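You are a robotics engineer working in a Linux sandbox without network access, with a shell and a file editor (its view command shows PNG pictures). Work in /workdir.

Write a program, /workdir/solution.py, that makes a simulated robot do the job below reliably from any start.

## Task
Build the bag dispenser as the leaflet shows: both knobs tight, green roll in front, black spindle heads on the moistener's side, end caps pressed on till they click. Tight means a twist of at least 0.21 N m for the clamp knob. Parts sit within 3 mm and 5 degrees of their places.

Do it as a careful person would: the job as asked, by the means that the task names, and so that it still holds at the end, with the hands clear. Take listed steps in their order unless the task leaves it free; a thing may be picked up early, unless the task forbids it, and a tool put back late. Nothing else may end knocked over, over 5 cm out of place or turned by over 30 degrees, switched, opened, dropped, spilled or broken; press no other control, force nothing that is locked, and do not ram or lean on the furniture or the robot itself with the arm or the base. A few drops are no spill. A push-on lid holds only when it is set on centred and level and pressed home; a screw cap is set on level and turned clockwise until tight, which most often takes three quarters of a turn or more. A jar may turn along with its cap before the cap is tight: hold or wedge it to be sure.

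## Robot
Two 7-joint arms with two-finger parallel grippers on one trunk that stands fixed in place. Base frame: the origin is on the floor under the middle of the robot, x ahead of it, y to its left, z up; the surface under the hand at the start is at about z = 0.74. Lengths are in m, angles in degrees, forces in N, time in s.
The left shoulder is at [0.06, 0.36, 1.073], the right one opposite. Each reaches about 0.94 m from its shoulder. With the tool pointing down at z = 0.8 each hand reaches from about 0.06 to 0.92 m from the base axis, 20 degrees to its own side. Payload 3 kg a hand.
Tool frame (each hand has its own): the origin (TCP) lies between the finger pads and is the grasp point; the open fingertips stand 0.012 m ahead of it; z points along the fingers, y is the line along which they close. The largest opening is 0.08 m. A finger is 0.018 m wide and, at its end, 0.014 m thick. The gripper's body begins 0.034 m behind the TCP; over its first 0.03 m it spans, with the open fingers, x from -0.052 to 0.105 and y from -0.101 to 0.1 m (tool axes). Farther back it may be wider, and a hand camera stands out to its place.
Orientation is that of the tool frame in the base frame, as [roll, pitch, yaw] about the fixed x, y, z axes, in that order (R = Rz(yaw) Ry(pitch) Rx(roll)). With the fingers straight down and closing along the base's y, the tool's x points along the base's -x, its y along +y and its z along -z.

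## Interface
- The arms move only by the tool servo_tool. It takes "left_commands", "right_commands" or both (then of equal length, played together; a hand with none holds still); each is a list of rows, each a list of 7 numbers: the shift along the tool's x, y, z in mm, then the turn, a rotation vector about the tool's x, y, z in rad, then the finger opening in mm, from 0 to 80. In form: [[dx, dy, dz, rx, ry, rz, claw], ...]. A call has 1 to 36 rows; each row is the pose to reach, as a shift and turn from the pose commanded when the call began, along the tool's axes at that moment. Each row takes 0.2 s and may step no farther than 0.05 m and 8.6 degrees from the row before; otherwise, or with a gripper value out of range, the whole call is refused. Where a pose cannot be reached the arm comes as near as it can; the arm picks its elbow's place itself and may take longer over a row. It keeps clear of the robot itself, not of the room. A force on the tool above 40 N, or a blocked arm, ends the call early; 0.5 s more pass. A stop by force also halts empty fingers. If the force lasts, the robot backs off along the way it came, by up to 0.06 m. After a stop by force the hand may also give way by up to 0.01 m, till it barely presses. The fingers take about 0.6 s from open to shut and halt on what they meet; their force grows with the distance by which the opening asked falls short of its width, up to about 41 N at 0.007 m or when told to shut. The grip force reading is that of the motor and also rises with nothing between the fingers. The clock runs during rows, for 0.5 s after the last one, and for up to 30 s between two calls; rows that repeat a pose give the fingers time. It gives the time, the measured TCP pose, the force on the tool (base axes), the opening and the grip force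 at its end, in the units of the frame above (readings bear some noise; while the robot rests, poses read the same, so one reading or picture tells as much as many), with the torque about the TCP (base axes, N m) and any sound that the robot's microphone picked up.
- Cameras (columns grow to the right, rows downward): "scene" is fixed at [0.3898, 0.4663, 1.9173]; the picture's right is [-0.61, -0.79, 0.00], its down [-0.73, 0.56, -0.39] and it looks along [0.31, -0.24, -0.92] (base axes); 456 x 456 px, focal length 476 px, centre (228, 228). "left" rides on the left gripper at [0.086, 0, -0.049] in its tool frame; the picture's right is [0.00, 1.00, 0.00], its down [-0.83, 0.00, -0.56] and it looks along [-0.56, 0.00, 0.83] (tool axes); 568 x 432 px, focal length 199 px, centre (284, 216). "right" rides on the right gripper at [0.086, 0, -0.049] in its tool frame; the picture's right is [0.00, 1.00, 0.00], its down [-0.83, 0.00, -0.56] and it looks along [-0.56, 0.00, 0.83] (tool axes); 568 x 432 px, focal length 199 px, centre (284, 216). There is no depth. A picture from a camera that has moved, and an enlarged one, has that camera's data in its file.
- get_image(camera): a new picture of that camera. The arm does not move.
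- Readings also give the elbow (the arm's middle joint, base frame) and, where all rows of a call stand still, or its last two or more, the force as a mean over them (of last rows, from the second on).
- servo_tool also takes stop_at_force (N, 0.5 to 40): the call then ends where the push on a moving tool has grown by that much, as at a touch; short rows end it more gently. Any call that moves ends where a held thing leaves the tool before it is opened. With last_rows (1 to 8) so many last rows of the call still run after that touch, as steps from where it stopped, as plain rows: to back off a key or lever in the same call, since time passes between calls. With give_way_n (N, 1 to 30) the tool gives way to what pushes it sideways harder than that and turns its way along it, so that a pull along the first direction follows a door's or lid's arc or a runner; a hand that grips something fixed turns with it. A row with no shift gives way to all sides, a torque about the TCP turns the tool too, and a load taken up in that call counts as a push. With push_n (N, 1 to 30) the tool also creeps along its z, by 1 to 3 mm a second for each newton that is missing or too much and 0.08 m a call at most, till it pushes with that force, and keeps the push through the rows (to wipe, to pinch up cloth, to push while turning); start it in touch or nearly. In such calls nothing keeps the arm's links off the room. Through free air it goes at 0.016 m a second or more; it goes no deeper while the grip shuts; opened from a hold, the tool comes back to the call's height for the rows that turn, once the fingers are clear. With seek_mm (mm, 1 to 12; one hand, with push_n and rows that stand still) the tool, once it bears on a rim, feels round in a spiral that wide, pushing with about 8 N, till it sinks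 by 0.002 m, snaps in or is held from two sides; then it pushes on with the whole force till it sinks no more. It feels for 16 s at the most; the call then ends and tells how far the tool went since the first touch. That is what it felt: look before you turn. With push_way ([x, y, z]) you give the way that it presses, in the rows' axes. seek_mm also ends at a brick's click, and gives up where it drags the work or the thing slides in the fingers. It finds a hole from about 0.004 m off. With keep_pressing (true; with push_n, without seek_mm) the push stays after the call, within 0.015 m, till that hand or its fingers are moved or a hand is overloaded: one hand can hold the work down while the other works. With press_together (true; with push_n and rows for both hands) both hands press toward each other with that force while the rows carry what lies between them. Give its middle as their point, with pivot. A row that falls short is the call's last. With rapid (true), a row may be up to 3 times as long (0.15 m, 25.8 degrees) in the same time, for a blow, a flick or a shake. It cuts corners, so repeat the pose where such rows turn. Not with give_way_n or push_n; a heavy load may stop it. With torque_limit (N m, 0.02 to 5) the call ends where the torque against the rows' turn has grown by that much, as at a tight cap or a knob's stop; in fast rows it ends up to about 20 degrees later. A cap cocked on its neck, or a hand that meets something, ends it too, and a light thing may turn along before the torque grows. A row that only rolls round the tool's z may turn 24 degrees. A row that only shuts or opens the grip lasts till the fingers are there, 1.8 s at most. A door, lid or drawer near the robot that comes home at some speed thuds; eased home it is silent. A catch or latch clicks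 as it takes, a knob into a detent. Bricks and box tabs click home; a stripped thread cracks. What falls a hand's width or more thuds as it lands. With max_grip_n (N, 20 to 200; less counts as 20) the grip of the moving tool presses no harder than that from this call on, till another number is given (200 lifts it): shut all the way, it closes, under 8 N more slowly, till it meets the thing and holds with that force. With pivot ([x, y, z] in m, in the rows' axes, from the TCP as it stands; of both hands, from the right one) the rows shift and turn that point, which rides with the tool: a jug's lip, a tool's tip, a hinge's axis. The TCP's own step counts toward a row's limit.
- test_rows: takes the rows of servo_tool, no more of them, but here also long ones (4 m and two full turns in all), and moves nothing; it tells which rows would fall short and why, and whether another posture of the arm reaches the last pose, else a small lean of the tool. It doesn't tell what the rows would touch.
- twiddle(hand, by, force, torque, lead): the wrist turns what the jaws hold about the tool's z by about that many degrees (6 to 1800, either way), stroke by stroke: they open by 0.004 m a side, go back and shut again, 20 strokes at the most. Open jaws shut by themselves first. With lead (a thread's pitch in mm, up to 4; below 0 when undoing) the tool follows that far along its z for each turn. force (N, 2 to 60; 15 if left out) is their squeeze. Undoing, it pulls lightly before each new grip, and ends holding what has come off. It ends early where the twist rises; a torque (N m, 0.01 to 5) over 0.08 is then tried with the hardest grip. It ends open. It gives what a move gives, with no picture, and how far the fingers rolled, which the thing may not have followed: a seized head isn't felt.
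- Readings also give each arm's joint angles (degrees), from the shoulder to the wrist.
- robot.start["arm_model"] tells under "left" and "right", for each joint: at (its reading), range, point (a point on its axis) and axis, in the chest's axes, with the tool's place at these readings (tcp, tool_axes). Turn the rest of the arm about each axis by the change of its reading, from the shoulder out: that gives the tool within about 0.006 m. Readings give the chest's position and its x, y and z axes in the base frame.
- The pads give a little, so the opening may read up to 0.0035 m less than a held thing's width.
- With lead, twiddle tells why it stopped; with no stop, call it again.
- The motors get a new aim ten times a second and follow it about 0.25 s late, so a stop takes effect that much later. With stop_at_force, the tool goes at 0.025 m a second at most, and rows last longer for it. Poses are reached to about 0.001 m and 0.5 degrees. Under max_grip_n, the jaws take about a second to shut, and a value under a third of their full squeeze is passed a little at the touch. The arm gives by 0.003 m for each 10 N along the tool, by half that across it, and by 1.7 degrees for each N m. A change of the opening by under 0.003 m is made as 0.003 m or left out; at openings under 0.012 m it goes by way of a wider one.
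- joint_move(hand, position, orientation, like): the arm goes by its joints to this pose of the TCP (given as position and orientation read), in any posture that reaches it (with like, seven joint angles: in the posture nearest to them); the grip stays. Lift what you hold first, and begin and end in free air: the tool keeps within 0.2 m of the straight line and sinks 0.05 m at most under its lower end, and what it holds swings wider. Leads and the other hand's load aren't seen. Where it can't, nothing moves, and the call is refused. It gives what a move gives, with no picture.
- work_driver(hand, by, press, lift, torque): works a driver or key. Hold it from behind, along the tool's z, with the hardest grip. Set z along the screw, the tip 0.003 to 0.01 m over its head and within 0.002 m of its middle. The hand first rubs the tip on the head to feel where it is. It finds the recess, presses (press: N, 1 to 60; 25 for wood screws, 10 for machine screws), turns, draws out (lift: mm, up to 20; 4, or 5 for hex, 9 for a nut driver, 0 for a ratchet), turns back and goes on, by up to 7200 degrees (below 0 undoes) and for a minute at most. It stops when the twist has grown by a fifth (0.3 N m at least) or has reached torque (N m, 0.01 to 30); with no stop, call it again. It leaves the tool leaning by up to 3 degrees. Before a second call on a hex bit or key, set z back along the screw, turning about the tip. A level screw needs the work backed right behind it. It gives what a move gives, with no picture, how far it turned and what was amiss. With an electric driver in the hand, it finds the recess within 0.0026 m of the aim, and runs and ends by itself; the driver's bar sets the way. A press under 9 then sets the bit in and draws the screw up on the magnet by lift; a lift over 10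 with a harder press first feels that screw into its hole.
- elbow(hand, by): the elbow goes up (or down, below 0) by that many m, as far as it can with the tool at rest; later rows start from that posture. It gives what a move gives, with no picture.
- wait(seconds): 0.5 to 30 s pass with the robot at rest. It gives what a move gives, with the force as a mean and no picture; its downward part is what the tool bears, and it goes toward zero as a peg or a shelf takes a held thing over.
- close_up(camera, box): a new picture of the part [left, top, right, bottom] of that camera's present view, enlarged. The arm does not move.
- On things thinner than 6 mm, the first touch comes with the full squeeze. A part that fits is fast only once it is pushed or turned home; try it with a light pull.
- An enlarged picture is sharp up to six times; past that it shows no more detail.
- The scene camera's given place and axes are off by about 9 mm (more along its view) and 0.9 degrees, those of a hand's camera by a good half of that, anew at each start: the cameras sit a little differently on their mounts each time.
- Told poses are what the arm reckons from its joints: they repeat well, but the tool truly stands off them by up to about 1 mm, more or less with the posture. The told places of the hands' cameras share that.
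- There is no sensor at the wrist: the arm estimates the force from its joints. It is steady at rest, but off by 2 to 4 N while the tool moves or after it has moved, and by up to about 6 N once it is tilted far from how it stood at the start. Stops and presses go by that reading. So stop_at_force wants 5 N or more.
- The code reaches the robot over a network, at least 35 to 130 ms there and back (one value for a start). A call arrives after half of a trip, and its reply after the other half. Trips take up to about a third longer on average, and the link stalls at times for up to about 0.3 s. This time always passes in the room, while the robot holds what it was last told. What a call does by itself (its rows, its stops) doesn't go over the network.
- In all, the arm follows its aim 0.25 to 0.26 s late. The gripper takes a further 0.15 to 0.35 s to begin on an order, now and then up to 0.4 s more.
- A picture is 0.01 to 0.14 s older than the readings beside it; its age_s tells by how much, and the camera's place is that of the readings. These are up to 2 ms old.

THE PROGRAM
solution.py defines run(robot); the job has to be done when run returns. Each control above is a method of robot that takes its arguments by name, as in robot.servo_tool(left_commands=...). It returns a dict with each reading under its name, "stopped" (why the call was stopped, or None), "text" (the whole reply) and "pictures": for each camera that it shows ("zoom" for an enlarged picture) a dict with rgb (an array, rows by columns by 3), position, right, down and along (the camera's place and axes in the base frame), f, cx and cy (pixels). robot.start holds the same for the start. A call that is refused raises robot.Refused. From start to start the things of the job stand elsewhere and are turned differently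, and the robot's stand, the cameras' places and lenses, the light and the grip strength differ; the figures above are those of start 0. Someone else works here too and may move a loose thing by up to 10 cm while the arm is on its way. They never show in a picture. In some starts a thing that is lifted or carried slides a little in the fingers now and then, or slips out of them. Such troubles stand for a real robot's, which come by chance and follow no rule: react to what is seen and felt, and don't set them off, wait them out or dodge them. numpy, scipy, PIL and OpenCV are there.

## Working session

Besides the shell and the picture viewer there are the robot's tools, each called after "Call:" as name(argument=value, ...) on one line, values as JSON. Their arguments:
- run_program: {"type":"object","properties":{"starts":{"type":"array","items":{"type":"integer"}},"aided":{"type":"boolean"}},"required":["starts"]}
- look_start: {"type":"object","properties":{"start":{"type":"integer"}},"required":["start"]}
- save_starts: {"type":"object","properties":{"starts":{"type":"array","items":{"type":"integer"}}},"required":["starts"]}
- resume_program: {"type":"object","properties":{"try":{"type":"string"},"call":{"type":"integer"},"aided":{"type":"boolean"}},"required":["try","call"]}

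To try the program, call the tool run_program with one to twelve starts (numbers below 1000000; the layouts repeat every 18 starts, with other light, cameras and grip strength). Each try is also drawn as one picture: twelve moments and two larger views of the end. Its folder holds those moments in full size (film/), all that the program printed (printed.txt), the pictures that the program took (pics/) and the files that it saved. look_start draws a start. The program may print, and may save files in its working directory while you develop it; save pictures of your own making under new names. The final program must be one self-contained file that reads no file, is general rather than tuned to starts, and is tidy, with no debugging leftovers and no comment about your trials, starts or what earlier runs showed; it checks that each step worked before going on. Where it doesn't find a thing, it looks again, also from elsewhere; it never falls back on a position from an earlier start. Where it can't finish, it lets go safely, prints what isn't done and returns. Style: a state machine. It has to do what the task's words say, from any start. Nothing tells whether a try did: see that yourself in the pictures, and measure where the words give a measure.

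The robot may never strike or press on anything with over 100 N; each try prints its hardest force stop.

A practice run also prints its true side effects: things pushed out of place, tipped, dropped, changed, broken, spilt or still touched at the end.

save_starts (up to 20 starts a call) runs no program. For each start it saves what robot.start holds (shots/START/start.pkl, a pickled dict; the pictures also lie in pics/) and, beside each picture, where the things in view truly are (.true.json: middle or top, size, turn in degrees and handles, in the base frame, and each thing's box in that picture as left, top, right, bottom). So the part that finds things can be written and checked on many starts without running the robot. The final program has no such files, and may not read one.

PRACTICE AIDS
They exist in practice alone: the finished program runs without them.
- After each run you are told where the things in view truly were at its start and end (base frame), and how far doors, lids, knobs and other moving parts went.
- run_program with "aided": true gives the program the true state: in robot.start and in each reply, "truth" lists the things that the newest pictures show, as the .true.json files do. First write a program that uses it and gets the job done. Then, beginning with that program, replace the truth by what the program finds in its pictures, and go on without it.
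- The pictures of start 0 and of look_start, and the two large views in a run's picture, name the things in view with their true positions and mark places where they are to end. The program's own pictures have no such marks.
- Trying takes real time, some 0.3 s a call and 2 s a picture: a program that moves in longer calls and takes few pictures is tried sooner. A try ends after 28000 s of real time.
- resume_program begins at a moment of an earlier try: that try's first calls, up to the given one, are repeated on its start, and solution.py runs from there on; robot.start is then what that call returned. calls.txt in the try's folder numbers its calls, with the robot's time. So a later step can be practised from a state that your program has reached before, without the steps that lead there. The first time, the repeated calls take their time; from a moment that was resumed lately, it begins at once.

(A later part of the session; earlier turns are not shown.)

```bash
cd /workdir; wc -l src/*.py dev/*.py; cat build.py
```

```text
   94 src/a_core.py
  300 src/b_shape.py
  339 src/c_vision.py
  137 src/d_arm.py
  119 src/e_world.py
  197 src/f_handling.py
  178 src/g_base.py
  181 src/h_build.py
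   69 dev/hooks.py
    5 dev/m_base.py
    3 dev/m_survey.py
    2 dev/m_tour.py
   24 dev/m_x.py
 1648 total
import sys,glob
s=''.join(open(f).read() for f in sorted(glob.glob('/workdir/src/*.py')))
if len(sys.argv)==1: s=''.join(l for l in s.splitlines(True) if not l.rstrip().endswith('# DEV'))
else:
    s+=open('/workdir/dev/hooks.py').read()
    if len(sys.argv)>2: s+='\n'+'\n'.join(sys.argv[2:])+'\n'
    s+=open(f'/workdir/dev/m_{sys.argv[1]}.py').read()
compile(s,'solution.py','exec');open('/workdir/solution.py','w').write(s);print(len(s.splitlines()),'lines')
```

```bash
cd /workdir; cat src/a_core.py src/b_shape.py
```

```text
"""Builds the bag dispenser of the leaflet with two arms.

The parts are found by colour, measured by fitting edge models to the hand cameras' pictures,
and put together by a state machine in which every step is checked before the next one begins.
Lengths are in metres and angles in degrees; the part drawings are in millimetres.
"""
import collections
import functools
import heapq
import itertools
import math

import cv2
import numpy as np
from scipy.spatial.transform import Rotation

MM = 0.001
TABLE = 0.74
HANDS = ("left", "right")
X, Y, Z = np.eye(3)
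CLOUD_STEP = 0.006
FAR = 0.02


# ---------------------------------------------------------------- geometry

def rot(axis, degrees):
    return Rotation.from_rotvec(np.asarray(axis, float) * np.radians(degrees)).as_matrix()


def frame(position=(0, 0, 0), axes=np.eye(3)):
    pose = np.eye(4)
    pose[:3, :3], pose[:3, 3] = axes, position
    return pose


def inv(pose):
    return frame(-pose[:3, :3].T @ pose[:3, 3], pose[:3, :3].T)


def apply(pose, points):
    return np.asarray(points, float) @ pose[:3, :3].T + pose[:3, 3]


def shifted(pose, shift):
    return frame(pose[:3, 3] + shift, pose[:3, :3])


def twist(values):
    return frame(values[:3], Rotation.from_rotvec(values[3:]).as_matrix())


def untwist(pose):
    return np.r_[pose[:3, 3], Rotation.from_matrix(pose[:3, :3]).as_rotvec()]


def gap(a, b):
    """Distance and angle between two poses."""
    change = untwist(inv(a) @ b)
    return np.linalg.norm(change[:3]), np.degrees(np.linalg.norm(change[3:]))


def unit(vector):
    return vector / (np.linalg.norm(vector, axis=-1, keepdims=True) + 1e-12)


def wrap(degrees, period=360.0):
    return (degrees + period / 2) % period - period / 2


def heading(vector):
    return np.degrees(np.arctan2(vector[1], vector[0]))


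def flat(x, y, yaw, z=TABLE):
    return frame((x, y, z), rot(Z, yaw))


def drawn(x, y, z, yaw=0.0):
    """A pose given in the millimetres of a drawing."""
    return flat(x * MM, y * MM, yaw, z * MM)


def circle(axis, count):
    """Unit vectors all round an axis."""
    first = unit(np.cross(axis, Z if abs(axis[2]) < 0.9 else X))
    angle = np.linspace(0, 2 * np.pi, count, endpoint=False)[:, None]
    return np.cos(angle) * first + np.sin(angle) * np.cross(axis, first)


def shares(length, step):
    """Evenly spread fractions of a length, without its ends, as a column."""
    count = int(length / step + 0.6)
    return (np.arange(count)[:, None] + 1) / (count + 1)


# ---------------------------------------------------------------- solids and shapes

class Box:
    def __init__(self, low, high, colour):
        self.low, self.high = np.minimum(low, high) * MM, np.maximum(low, high) * MM
        self.colour = colour

    def distance(self, points):
        beyond = np.maximum(self.low - points, points - self.high)
        return np.linalg.norm(beyond.clip(0), axis=1) + beyond.max(1).clip(None, 0)

    def cuts(self, points, rays, margin):
        near, far = (self.low - margin - points) / rays, (self.high + margin - points) / rays
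        return np.minimum(near, far).max(1).clip(0) < np.maximum(near, far).min(1).clip(None, 1)

    def cloud(self):
        """Points along the twelve edges."""
        steps = [np.linspace(a, b, int((b - a) / CLOUD_STEP) + 2) for a, b in zip(self.low, self.high)]
        grid = np.stack(np.meshgrid(*steps), axis=-1).reshape(-1, 3)
        return grid[(np.isclose(grid, self.low) | np.isclose(grid, self.high)).sum(1) > 1]


class Rod:
    def __init__(self, start, end, radius, colour, bore=0.0):
        self.start, along = np.array(start) * MM, (np.array(end) - start) * MM
        self.axis, self.length = unit(along), np.linalg.norm(along)
        self.radius, self.bore, self.colour = radius * MM, bore * MM, colour

    def _split(self, vectors):
        height = vectors @ self.axis
        return height, vectors - height[:, None] * self.axis

    def distance(self, points):
        height, radial = self._split(points - self.start)
        away = np.linalg.norm(radial, axis=1)
        sideways = np.maximum(away - self.radius, self.bore - away) if self.bore else away - self.radius
        beyond = np.c_[sideways, np.maximum(-height, height - self.length)]
        return np.linalg.norm(beyond.clip(0), axis=1) + beyond.max(1).clip(None, 0)

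    def cuts(self, points, rays, margin):
        (height, radial), (climb, way) = self._split(points - self.start), self._split(rays)
        speed = (way ** 2).sum(1) + 1e-15
        middle = -(radial * way).sum(1) / speed
        half = np.sqrt((middle ** 2 - ((radial ** 2).sum(1) - (self.radius + margin) ** 2) / speed).clip(0))
        near, far = (-margin - height) / (climb + 1e-12), (self.length + margin - height) / (climb + 1e-12)
        enter = np.maximum(middle - half, np.minimum(near, far)).clip(0)
        return enter < np.minimum(middle + half, np.maximum(near, far)).clip(None, 1)

    def cloud(self):
        heights = np.linspace(0, self.length, int(self.length / CLOUD_STEP / 2) + 2)
        spokes = self.radius * circle(self.axis, max(8, int(2 * np.pi * self.radius / CLOUD_STEP)))
        return (self.start + heights[:, None, None] * self.axis + spokes).reshape(-1, 3)

    def flanks(self, eye, step):
        """The two lines along which the rod's side turns away from an eye."""
        toward = self._split((eye - self.start)[None])[1][0]
        ratio = min(self.radius / np.linalg.norm(toward), 1.0)
        middles = self.start + shares(self.length / MM, step) * self.length * self.axis
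        for sign in (1, -1):
            normal = ratio * unit(toward) + sign * np.sqrt(1 - ratio ** 2) * np.cross(self.axis, unit(toward))
            yield np.stack(np.broadcast_arrays(middles + self.radius * normal, self.axis, normal), axis=1)


class Shape:
    """A thing as edges to look for in a picture and as coloured solids that take up room."""

    def __init__(self, step=2.0):
        self.step = step
        self.edges = np.zeros((0, 4, 3))
        self.solids, self.rounds = [], []

    def _add(self, points, tangents, face_a, face_b):
        rows = np.stack(np.broadcast_arrays(points * MM, tangents, face_a, face_b), axis=1)
        self.edges = np.concatenate([self.edges, rows])

    def line(self, a, b, face_a, face_b):
        self._add(a + shares(np.linalg.norm(b - a), self.step) * (b - a), unit(b - a), face_a, face_b)

    def rim(self, centre, axis, radius, side=1):
        """A circular edge of a face that looks along axis; side is -1 for a hole."""
        radial = circle(axis, max(16, int(3 * np.pi * radius / self.step)))
        self._add(np.array(centre) + radius * radial, np.cross(axis, radial), axis, side * radial)

    def outline(self, corners, axis, low, high):
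        """The edges of a counter-clockwise outline that is drawn out along a coordinate axis."""
        normal, first, second = np.roll(np.eye(3), -axis, axis=0)
        corners = np.array([u * first + v * second for u, v in corners])
        sides = unit(np.cross(np.roll(corners, -1, axis=0) - corners, normal))
        for k, corner in enumerate(corners):
            after = corners[(k + 1) % len(corners)]
            self.line(corner + low * normal, after + low * normal, -normal, sides[k])
            self.line(corner + high * normal, after + high * normal, normal, sides[k])
            self.line(corner + low * normal, corner + high * normal, sides[k - 1], sides[k])

    def fill(self, low, high, colour=None):
        self.solids.append(Box(low, high, colour))

    def box(self, low, high, colour=None):
        self.outline([low[:2], (high[0], low[1]), high[:2], (low[0], high[1])], 2, low[2], high[2])
        self.fill(low, high, colour)

    def rod(self, start, end, radius, colour=None, rims=(0, 0), bore=0.0):
        """A cylinder; rims tells by how much each end's edge is rounded off, or None to leave it out."""
        rod = Rod(start, end, radius, colour, bore)
        for centre, axis, rounding in ((start, -rod.axis, rims[0]), (end, rod.axis, rims[1])):
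            if rounding is not None:
                self.rim(centre - rounding * axis, axis, radius - rounding)
        self.solids.append(rod)
        self.rounds.append(rod)

    def cloud(self):
        return np.vstack([solid.cloud() for solid in self.solids])

    def bounds(self):
        return Box(self.cloud.min(0) / MM, self.cloud.max(0) / MM, None)

    def radius(self):
        return np.linalg.norm(self.bounds.high - self.bounds.low) / 2

    def colours(self):
        return sorted({solid.colour for solid in self.solids if solid.colour})

    def distance(self, points, colour=None):
        return np.min([solid.distance(points) for solid in self.solids if colour in (None, solid.colour)], axis=0)

    def seen_from(self, eye):
        """Points, tangents and outward normals (zero on creases) of the edges that face an eye."""
        points, tangents, face_a, face_b = self.edges.transpose(1, 0, 2)
        front_a, front_b = ((face * (eye - points)).sum(1) > 0 for face in (face_a, face_b))
        outward = (face_a + face_b) * (front_a != front_b)[:, None]
        found = [np.stack([points, tangents, outward], axis=1)[front_a | front_b]]
        found += [flank for rod in self.rounds for flank in rod.flanks(eye, self.step)]
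        return np.concatenate(found).transpose(1, 0, 2)

    def hides(self, points, eye, margin):
        """Which points are hidden from an eye by the solids, grown by a margin."""
        rays = eye - points
        rays[np.abs(rays) < 1e-9] = 1e-9
        hidden = self.bounds.cuts(points, rays, abs(margin))
        if hidden.any():
            hidden[hidden] = np.any([solid.cuts(points[hidden], rays[hidden], margin) for solid in self.solids], axis=0)
        return hidden


def clearance(shape, pose, other, other_pose):
    """The distance between two shapes, up to FAR; below zero where they overlap."""
    least = FAR
    for a, b, change in ((shape, other, inv(other_pose) @ pose), (other, shape, inv(pose) @ other_pose)):
        points = apply(change, a.cloud)
        points = points[((points > b.bounds.low - FAR) & (points < b.bounds.high + FAR)).all(1)]
        if len(points):
            least = min(least, b.distance(points).min())
    return least


# ---------------------------------------------------------------- drawings

BASE_TOP, FOOT_TOP, WALL_TOP = 8.0, 5.0, 85.0
STUD, WALL, RING = 115.0, 62.5, (116.0, -61.5)
HOLE, NOTCH, NOTCH_FLOOR, LAP = (36.0, 48.0), 72.0, 65.0, 10.0
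SLOT, SLOT_FLOOR = 28.0, 8.0


def draw_base():
    shape = Shape(3)
    shape.outline([(-141.2, -87.2), (141.2, -87.2), (141.2, 87.2), (-141.2, 87.2)], 2, 0, BASE_TOP - 0.2)
    shape.fill((-141, -87, 0), (141, 87, BASE_TOP - 0.2), "grey")
    shape.step = 1.5
    for side in (1, -1):
        shape.rod((side * STUD, 0, BASE_TOP), (side * STUD, 0, 28), 4, rims=(None, 0.4))
        for y in (24, -24):
            shape.rod((side * 83, y, BASE_TOP), (side * 83, y, 14), 3, rims=(None, None))
    shape.rod((*RING, BASE_TOP), (*RING, 14), 24.5, "black", bore=20.6)
    shape.rim((*RING, 14), Z, 20.6, -1)
    return shape


def draw_cheek():
    shape = Shape(2)
    inner, outer = NOTCH - 3.1, NOTCH + 3.1
    half = [(83, 0), (83, WALL_TOP), (outer, WALL_TOP), (outer, NOTCH_FLOOR), (inner, NOTCH_FLOOR), (inner, WALL_TOP)]
    shape.outline(half + [(-y, z) for y, z in half[::-1]], 0, -2.5, 2.5)
    shape.fill((-2.5, -83, 0), (2.5, 83, NOTCH_FLOOR), "green")
    shape.fill((-2.5, -inner, 0), (2.5, inner, WALL_TOP), "green")
    shape.box((-13.5, -34, 0), (70.5, 34, FOOT_TOP), "green")
    for side in (1, -1):
        shape.fill((-2.5, side * outer, 0), (2.5, side * 83, WALL_TOP), "green")
        shape.rim((20.5, side * 24, FOOT_TOP), Z, 3.4, -1)
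        for y in (HOLE[0], -HOLE[0]):
            shape.rim((side * 2.5, y, HOLE[1]), side * X, 6.7, -1)
    shape.rim((STUD - WALL, 0, FOOT_TOP), Z, 4.45, -1)
    return shape


def draw_knob():
    shape = Shape(1.5)
    shape.rod((0, 0, 17.8), (0, 0, 31), 14.7, "black", rims=(0, 0.4))
    shape.rod((0, 0, 0), (0, 0, 17.8), 8.9, "black", rims=(0, None))
    return shape


def draw_spindle():
    shape = Shape(2)
    shape.rod((-20, 0, 0), (0, 0, 0), 11.7, "black")
    shape.rod((0, 0, 0), (140, 0, 0), 6, "grey", rims=(0, None))
    shape.step = 0.9
    shape.rim((140, 0, 0), X, 6)
    shape.rim((145.8, 0, 0), X, 2.5)
    shape.step = 2.5
    shape.fill((140, -2, -2), (145.5, 2, 2))
    return shape


def draw_roll(colour):
    shape = Shape(2.5)
    shape.rod((-56, 0, 0), (56, 0, 0), 25.8, colour, rims=(0.3, 0.3))
    for side in (1, -1):
        shape.rim((side * 56, 0, 0), side * X, 9.3, -1)
    return shape


def draw_cap():
    shape = Shape(1.2)
    shape.rod((-8, 0, 0), (10, 0, 0), 11.9, "orange", rims=(0, 0.3))
    shape.rod((-10, 0, 0), (-8, 0, 0), 9.9, "orange", rims=(0, None))
    shape.rim((10, 0, 0), X, 7.4, -1)
    return shape


def draw_plate(top, thickness, colour):
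    """A plate with two laps in its lower edge; top is the right half of its upper edge, from the end inward."""
    shape = Shape(2)
    inner, outer, height = WALL - 3.1, WALL + 3.1, top[0][1]
    half = [(inner, 0), (inner, LAP), (outer, LAP), (outer, 0), (78, 0)] + top
    shape.outline([(z, -x) for x, z in half] + [(z, x) for x, z in half[::-1]], 1, -thickness / 2, thickness / 2)
    shape.fill((-78, -thickness / 2, LAP), (78, thickness / 2, height), colour)
    for low, high in ((-78, -outer), (-inner, inner), (outer, 78)):
        shape.fill((low, -thickness / 2, 0), (high, thickness / 2, height), colour)
    return shape


def draw_tongue():
    shape = draw_plate([(78, 32), (38.7, 32), (35, 46), (25, 46), (21.3, 32)], 4.6, None)
    for side in (1, -1):
        shape.fill((side * 25, -2.3, 0), (side * 35, 2.3, 46))
    return shape


def draw_moistener():
    shape = Shape(1.5)
    shape.rod((0, 0, 0), (0, 0, 27.5), 20, "blue", rims=(0.7, 0.7))
    shape.rod((0, 0, 27.5), (0, 0, 32.5), 15, "yellow", rims=(None, 0.4))
    return shape


def draw_rest():
    shape = Shape(3)
    shape.box((-55, -52, 0), (55, 52, 7), "wood")
    for x in (-55, 45):
        for low, high in ((-52, -37), (-23, 23), (37, 52)):
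            shape.box((x, low, 7), (x + 10, high, 28), "wood")
    return shape


def draw_block(with_notice):
    shape = Shape(3)
    shape.box((-87.5, -50, 0), (87.5, 50, 20), "wood")
    if with_notice:
        shape.box((-78, SLOT - 2.5, 20), (78, SLOT + 2.5, 83), "grey")
    return shape


def draw_leaflet():
    shape = Shape(8)
    shape.box((0, -210, 0), (4, 210, 310))
    shape.fill((0, -210, 0), (4, 210, 30), "grey")
    return shape


@functools.cache
def draw_hand(opening, with_camera):
    """The gripper in the tool's frame, at a finger opening in whole millimetres."""
    shape = Shape()
    for side in (1, -1):
        for inner, outer, width, back, front in ((0, 15, 9, -8, 12), (4, 19, 10, -15, -8), (6, 27, 10.5, -40, -15)):
            shape.fill((-width, side * (opening / 2 + inner), back), (width, side * (opening / 2 + outer), front))
    shape.fill((-17, -101, -50), (17, 101, -34))
    shape.fill((-23, -101, -110), (23, 101, -50))
    if with_camera:
        shape.fill((-52, -15, -82), (-23, 15, -45))
        shape.fill((23, -10, -105), (80, 10, -72))
        shape.fill((74, -22, -85), (106, 22, -46))
        shape.rod((0, 0, -110), (0, 0, -230), 48)
    return shape
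```

```bash
cd /workdir; cat src/c_vision.py
```

```text
# ---------------------------------------------------------------- things

class Kind:
    def __init__(self, name, shape, *rests):
        """Each rest is a way to lie: axes, height over the table, and the turns about the vertical to be tried."""
        self.name, self.shape = name, shape
        self.rests = [(frame((0, 0, lift * MM - (shape.cloud @ axes[2]).min()), axes), yaws) for axes, lift, yaws in rests]


LEVEL = np.eye(3)
ALL_ROUND, HALF_ROUND, NO_TURN = range(0, 360, 6), range(0, 180, 10), (0,)
BASE = Kind("base", draw_base(), (LEVEL, 0, ALL_ROUND))
CHEEK = Kind("cheek", draw_cheek(), (LEVEL, 0, ALL_ROUND))
KNOB = Kind("knob", draw_knob(), (LEVEL, 0, NO_TURN))
SPINDLE = Kind("spindle", draw_spindle(), (LEVEL, 14.3, ALL_ROUND))
RED_ROLL = Kind("red roll", draw_roll("red"), (LEVEL, 0, HALF_ROUND))
GREEN_ROLL = Kind("green roll", draw_roll("green"), (LEVEL, 0, HALF_ROUND))
CAP = Kind("end cap", draw_cap(), (LEVEL, -0.4, HALF_ROUND))
TONGUE = Kind("tongue bar", draw_tongue())
NOTICE = Kind("notice plate", draw_plate([(78, 75)], 5, "grey"))
MOISTENER = Kind("moistener", draw_moistener(), (LEVEL, 0, NO_TURN))
REST = Kind("spindle rest", draw_rest(), (LEVEL, 0, HALF_ROUND))
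BLOCK = Kind("plate block", draw_block(False))
FULL_BLOCK = Kind("plate block", draw_block(True), (LEVEL, 0, ALL_ROUND))
LEAFLET = Kind("leaflet", draw_leaflet(), (rot(Y, 30), 0, range(-30, 31, 3)))


class Part:
    def __init__(self, kind, pose):
        self.kind, self.shape, self.pose = kind, kind.shape, pose
        self.holder = None
        self.riders = []
        self.support = 0.0

    @property
    def middle(self):
        return apply(self.pose, (self.shape.bounds.low + self.shape.bounds.high) / 2)

    def move_to(self, pose):
        """Takes along the parts that sit on this one."""
        for rider in self.riders:
            rider.pose = pose @ inv(self.pose) @ rider.pose
        self.pose = pose

    def hides(self, points, eye):
        back = inv(self.pose)
        return self.shape.hides(apply(back, points), apply(back, eye), -0.75 * MM)

    def overlaps(self, other):
        return clearance(self.shape, self.pose, other.shape, other.pose) < -2 * MM


# ---------------------------------------------------------------- pictures

OPPONENT = np.array([[0.577, 0.577, 0.577], [1.06, -1.06, 0], [0.61, 0.61, -1.22]], np.float32)
CELL = 0.004
AREA = ((0.46, -0.56), (1.12, 0.76))


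class View:
    """One picture of a hand camera, with the pose of the tool that took it."""

    def __init__(self, arm, picture):
        self.arm, self.tool, self.hand = arm, arm.pose, draw_hand(round(arm.opening / MM), False)
        self.focal, self.centre = picture["f"], np.array([picture["cx"], picture["cy"]]) - 0.5
        self.rgb = np.asarray(picture["rgb"])

    @property
    def camera(self):
        return self.tool @ self.arm.mount

    def shades(self):
        return cv2.GaussianBlur(self.rgb.astype(np.float32) @ OPPONENT.T, (0, 0), 0.7)

    @property
    def tones(self):
        return np.log(cv2.GaussianBlur(self.rgb.astype(np.float32), (0, 0), 0.5) + 3)

    def masks(self):
        """Where each colour shows, judged against the table's own tone."""
        tones = self.tones - self.arm.table_tone
        red, yellow, light = tones[..., 0] - tones[..., 1], tones[..., 1] - tones[..., 2], tones.mean(2)
        green, blue = (red < -0.3) & (yellow > -0.05), (red < -0.3) & (yellow < -0.33)
        plain = (red + yellow < -0.14 - 0.4 * (light + 0.45).clip(-0.4, 0)) & ~green & ~blue
        return {"green": green, "blue": blue, "grey": plain & (light > -0.3), "black": plain & (light < -0.3),
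                "red": (red > 0.3) & (yellow < 0.35 * red + 0.05),
                "orange": (red > -0.02) & (red < 0.7) & (yellow > 0.5 - 0.5 * light),
                "wood": (red > -0.08) & (red < 0.45) & (yellow > 0.11) & (yellow < 0.5 - 0.5 * light),
                "yellow": (red > -0.25) & (red < 0.1) & (yellow > 0.3) & (light > -0.2),
                "table": (np.abs(red) < 0.1) & (np.abs(yellow) < 0.15)}

    def mask(self, colours):
        return np.any([self.masks[colour] for colour in colours], axis=0).astype(np.float32)

    def past_hand(self):
        """The pixels that look past the hand."""
        height, width = self.rgb.shape[:2]
        pixels = np.stack(np.meshgrid(np.arange(2, width, 4), np.arange(2, height, 4)), axis=-1)
        far = apply(self.arm.mount, np.insert((pixels.reshape(-1, 2) - self.centre) / self.focal, 2, 1, axis=1))
        blocked = self.hand.hides(far, self.arm.mount[:3, 3], 3 * MM).reshape(pixels.shape[:2])
        return cv2.resize(blocked.astype(np.uint8), (width, height), interpolation=cv2.INTER_NEAREST) == 0

    def project(self, points):
        """Pixels of points, the points in the camera's frame, and which of them lie within the picture."""
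        local = apply(inv(self.camera), points)
        ahead = local[:, 2] > 0.02
        local[~ahead, 2] = 1
        pixels = self.focal * local[:, :2] / local[:, 2:] + self.centre
        return pixels, local, ahead & ((pixels > 3) & (pixels < np.array(self.rgb.shape[1::-1]) - 4)).all(1)

    def shows(self, points, things):
        """The same, without the points that the hand or a thing hides."""
        pixels, local, seen = self.project(points)
        seen[seen] = ~self.hand.hides(apply(inv(self.tool), points[seen]), self.arm.mount[:3, 3], 1.5 * MM)
        for thing in things:
            seen[seen] = ~thing.hides(points[seen], self.camera[:3, 3])
        return pixels, local, seen


def sample(image, pixels):
    pixels = pixels.astype(np.float32)
    return cv2.remap(image, pixels[..., 0], pixels[..., 1], cv2.INTER_LINEAR, borderMode=cv2.BORDER_REPLICATE)


def pick(image, pixels):
    columns, rows = np.round(pixels).astype(int).T
    return image[rows, columns]


def table_tone(views):
    points = np.stack(np.meshgrid(np.arange(0.6, 0.9, 0.01), np.arange(-0.4, 0.5, 0.01), [TABLE]), -1).reshape(-1, 3)
    found = []
    for view in views:
        pixels, _, seen = view.shows(points, [])
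        found.append(pick(view.tones, pixels[seen]))
    return np.median(np.vstack(found), axis=0)


# ---------------------------------------------------------------- measuring by edges

ON_TABLE = np.array([0.01, 0.01, 0, 0, 0, 0.15])
IN_HAND = np.array([0.003, 0.0005, 0.003, 0.015, 0.1, 0.015])
ANY_WAY = np.array([0.004, 0.004, 0.004, 0.06, 0.06, 0.06])
MOUNT_PLAY = np.array([0.005, 0.005, 0.005, 0.01, 0.01, 0.01])
ROUGH, FINE = (6, 5, 4, 3, 2, 1.5), (2.5, 2, 1.4, 1, 0.7, 0.5)


def nearest_edges(view, pixels, normals, spread, paint, outline):
    """Offset and strength of the likeliest edge along each normal; an outline should have its paint inside."""
    reach = int(min(40, 2.5 * spread.max())) + 1
    steps = np.arange(-reach - 2, reach + 3)
    along = pixels[:, None] + steps[:, None] * normals[:, None]
    sideways = (normals[:, ::-1] * (-1.5, 1.5))[:, None]
    profile = sum(sample(view.shades, along + k * sideways) for k in (-1, 0, 1)) / 3
    slope = np.linalg.norm(profile[:, 2:] - profile[:, :-2], axis=2)
    before, middle, after = slope[:, :-2], slope[:, 1:-1], slope[:, 2:]
    strength = (middle >= before) * (middle > after) * (middle > 3.5) * middle ** 2 / (middle ** 2 + 60)
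    if paint is not None:
        inside = sample(paint, along)
        strength[outline] *= 0.35 + 0.65 * (inside[:, :-4] - inside[:, 4:]).clip(0)[outline]
    best = (strength * np.exp(-0.5 * (steps[2:-2] / spread[:, None]) ** 2)).argmax(1)
    a, b, c, strength = (values[np.arange(len(best)), best] for values in (before, middle, after, strength))
    return steps[2:-2][best] + 0.5 * (a - c) / np.minimum(a - 2 * b + c, -1e-6), strength


def edge_readings(view, part, things, spread):
    """A part's visible edge points, the pixels per metre by which they move, and where the picture has them."""
    points, tangents, outward = part.shape.seen_from(apply(inv(part.pose), view.camera[:3, 3]))
    points = apply(part.pose, points)
    pixels, local, seen = view.shows(points, things)
    if seen.sum() < 4:
        return None
    into_camera = view.camera[:3, :3].T @ part.pose[:3, :3]
    local, outward = local[seen], outward[seen] @ into_camera.T
    plane = np.cross(local, tangents[seen] @ into_camera.T)
    plane *= np.where((plane * outward).sum(1) < 0, -1, 1)[:, None] / (np.hypot(*plane[:, :2].T)[:, None] + 1e-12)
    scale = view.focal / local[:, 2]
    spread = np.maximum(spread * MM * scale, 1.0)
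    paint = view.mask(part.shape.colours) if part.shape.colours else None
    offsets, strength = nearest_edges(view, pixels[seen], plane[:, :2], spread, paint, outward.any(1))
    return points[seen], plane * scale[:, None] @ view.camera[:3, :3].T, offsets, strength, spread


def leverage(handle, points, gradients):
    """How the offsets change with a small twist in the frame of handle."""
    gradients = gradients @ handle[:3, :3]
    return np.c_[gradients, np.cross(apply(inv(handle), points), gradients)]


def fit(parts, views, things, spreads=FINE, play=ON_TABLE, arms=()):
    """Moves the parts, and the camera mounts of the arms given, until drawn and pictured edges agree."""
    members = [(k, member) for k, part in enumerate(parts) for member in (part, *part.riders)]
    things = list(dict.fromkeys([member for _, member in members] + list(things)))
    plays = np.concatenate([IN_HAND if part.holder else play for part in parts] + [MOUNT_PLAY] * len(arms))
    moved, owners, hits = np.zeros(len(plays)), np.zeros(0), np.zeros(0)
    for spread in spreads:
        handles = [part.holder.pose if part.holder else frame(part.middle) for part in parts]
        blocks = []
        for view, (number, (k, member)) in itertools.product(views, enumerate(members)):
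            readings = edge_readings(view, member, things, spread)
            if readings:
                rows = np.zeros((len(readings[0]), len(parts) + len(arms), 6))
                rows[:, k] = leverage(handles[k], *readings[:2])
                if view.arm in arms:
                    rows[:, len(parts) + arms.index(view.arm)] = -leverage(view.camera, *readings[:2])
                blocks.append((rows.reshape(len(rows), -1) * plays, *readings[2:], np.full(len(rows), number)))
        if not blocks:
            break
        rows, offsets, strength, widths, owners = map(np.concatenate, zip(*blocks))
        step = np.zeros(len(plays))
        for _ in range(6):
            misses = 2 * (offsets - rows @ step) / widths
            weights = 0.4 * strength / (1 + misses ** 2) ** 2 / np.maximum(widths, 1.4) ** 2
            step = np.linalg.solve((rows.T * weights) @ rows + np.eye(len(step)), rows.T @ (weights * offsets) - moved)
        moved += step
        hits = (np.abs(misses) < 1.6) * np.minimum(strength / 0.3, 1)
        twists = [twist(values) for values in (step * plays).reshape(-1, 6)]
        for part, handle, change in zip(parts, handles, twists):
            part.move_to(handle @ change @ inv(handle) @ part.pose)
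        for arm, change in zip(arms, twists[len(parts):]):
            arm.mount = arm.mount @ change
    for number, (_, member) in enumerate(members):
        own = owners == number
        member.support = hits[own].sum() / (own.sum() + 10) * painted(member, views, things)
    for part in parts:
        part.support = max(member.support for member in (part, *part.riders))


def painted(part, views, things):
    """The share of a part's visible body that has its colours."""
    clouds = [solid.cloud() for solid in part.shape.solids if solid.colour]
    if not clouds:
        return 1.0
    points = apply(part.pose, np.vstack([0.7 * cloud + 0.3 * cloud.mean(0) for cloud in clouds]))
    found = []
    for view in views:
        pixels, _, seen = view.shows(points, [thing for thing in things if thing is not part])
        found.extend(pick(view.mask(part.shape.colours), pixels[seen]))
    return np.mean(found) if found else 0.0


# ---------------------------------------------------------------- finding by colour

TableTop = collections.namedtuple("TableTop", "front right left")


def footprints(things):
    """For each cell of the table, the distance to the nearest of the things."""
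    free = np.ones(np.ceil(np.diff(AREA, axis=0)[0] / CELL).astype(int) + (60, 0), np.uint8)
    for thing in things:
        for solid in thing.shape.solids:
            cells = np.round((apply(thing.pose, solid.cloud())[:, :2] - AREA[0]) / CELL).astype(np.int32)
            cv2.fillConvexPoly(free, cv2.convexHull(cells[:, ::-1].copy()), 0)
    return cv2.distanceTransform(free, cv2.DIST_L2, 5) * CELL


class Overview:
    """Several views thrown onto level planes over the table, where things are looked for by their colours."""

    def __init__(self, views, top=None):
        self.views = views
        self.grid = np.stack(np.meshgrid(*(np.arange(a, b, CELL) for a, b in zip(*AREA)), indexing="ij"), axis=-1)
        self.maps = {}
        self.top = top or self.table_top()

    def evidence(self, colour, height):
        """For each cell at a height, the share of the views in which it has a colour."""
        key = colour, round(height / CELL)
        if key not in self.maps:
            points = np.insert(self.grid.reshape(-1, 2), 2, TABLE + key[1] * CELL, axis=1)
            votes, looks = np.zeros((2, len(points)), np.float32)
            for view in self.views:
                pixels, local, seen = view.project(points)
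                weights = pick(view.past_hand, pixels[seen]) * 0.09 / (local[seen] ** 2).sum(1)
                votes[seen] += weights * pick(view.masks[colour], pixels[seen])
                looks[seen] += weights
            self.maps[key] = (votes / (looks + 0.1)).reshape(self.grid.shape[:2])
        return self.maps[key]

    def table_top(self):
        xs, ys = self.grid[:, 0, 0], self.grid[0, :, 1]
        cover = self.evidence("table", 0)[:, np.abs(ys) < 0.3].mean(1)
        front = xs[np.argmax(cover > 0.6 * cover.max())]
        sides = ys[self.evidence("table", 0)[xs > front].mean(0) > 0.3]
        return TableTop(front, sides.min(), sides.max())

    def stencils(self, shape, rest):
        """Slices through a shape: each asks for its colour inside, and for none of it just outside."""
        span = int(np.linalg.norm(apply(rest, shape.cloud)[:, :2], axis=1).max() / CELL) + 5
        cells = np.mgrid[-span:span + 1, -span:span + 1].reshape(2, -1).T * CELL
        for colour in shape.colours:
            heights = np.concatenate([apply(rest, solid.cloud())[:, 2] for solid in shape.solids if solid.colour == colour])
            levels = heights.min() + np.ptp(heights) * np.array([0.04, 0.45, 0.85] if np.ptp(heights) > 0.025 else [0.5])
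            beside = np.inf
            for height in levels:
                away = shape.distance(apply(inv(rest), np.insert(cells, 2, height, axis=1)), colour)
                beside = np.minimum(beside, away)
                inside, outside = away < 1.5 * MM, (beside > 3 * MM) & (beside < 12 * MM)
                stencil = (inside / inside.sum() - 0.6 * outside / outside.sum()) / len(levels) / len(shape.colours)
                yield self.evidence(colour, height), stencil.reshape(2 * span + 1, -1).astype(np.float32)

    def peaks(self, shape, rest, yaws, count, allowed):
        stencils = list(self.stencils(shape, rest))
        size = len(stencils[0][1])
        best, best_yaw = np.zeros((2, *self.grid.shape[:2]), np.float32)
        for yaw in yaws:
            turn = cv2.getRotationMatrix2D((size // 2, size // 2), yaw, 1)
            score = sum(cv2.filter2D(evidence, -1, cv2.warpAffine(stencil, turn, (size, size)), borderType=cv2.BORDER_REPLICATE)
                        for evidence, stencil in stencils)
            best_yaw[score > best], best = yaw, np.maximum(best, score)
        best[~allowed] = 0
        for _ in range(count):
            cell = np.unravel_index(best.argmax(), best.shape)
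            if best[cell] > 0.1:
                yield flat(*self.grid[cell], best_yaw[cell]) @ rest
            best[np.linalg.norm(self.grid - self.grid[cell], axis=2) < 0.025] = 0

    def find(self, kind, count, things):
        """The likeliest parts of a kind that stand clear of the things already known."""
        x, y = self.grid.transpose(2, 0, 1)
        inset = 0.2 if kind is LEAFLET else 0.0
        allowed = (x > self.top.front + 1.5 * inset) & (y > self.top.right + inset) & (y < self.top.left - inset)
        allowed &= footprints([thing for thing in things if thing.kind not in (BASE, REST)])[:len(x)] > 0
        guesses = []
        for rest, yaws in kind.rests:
            for pose in self.peaks(kind.shape, rest, yaws, count + 2, allowed):
                guess = Part(kind, pose)
                fit([guess], self.views, things, ROUGH)
                guesses.append(guess)
        found = []
        for guess in sorted(guesses, key=lambda part: -part.support):
            if guess.support > 0.15 and not any(guess.overlaps(thing) for thing in things + found):
                found.append(guess)
        return found[:count]
```

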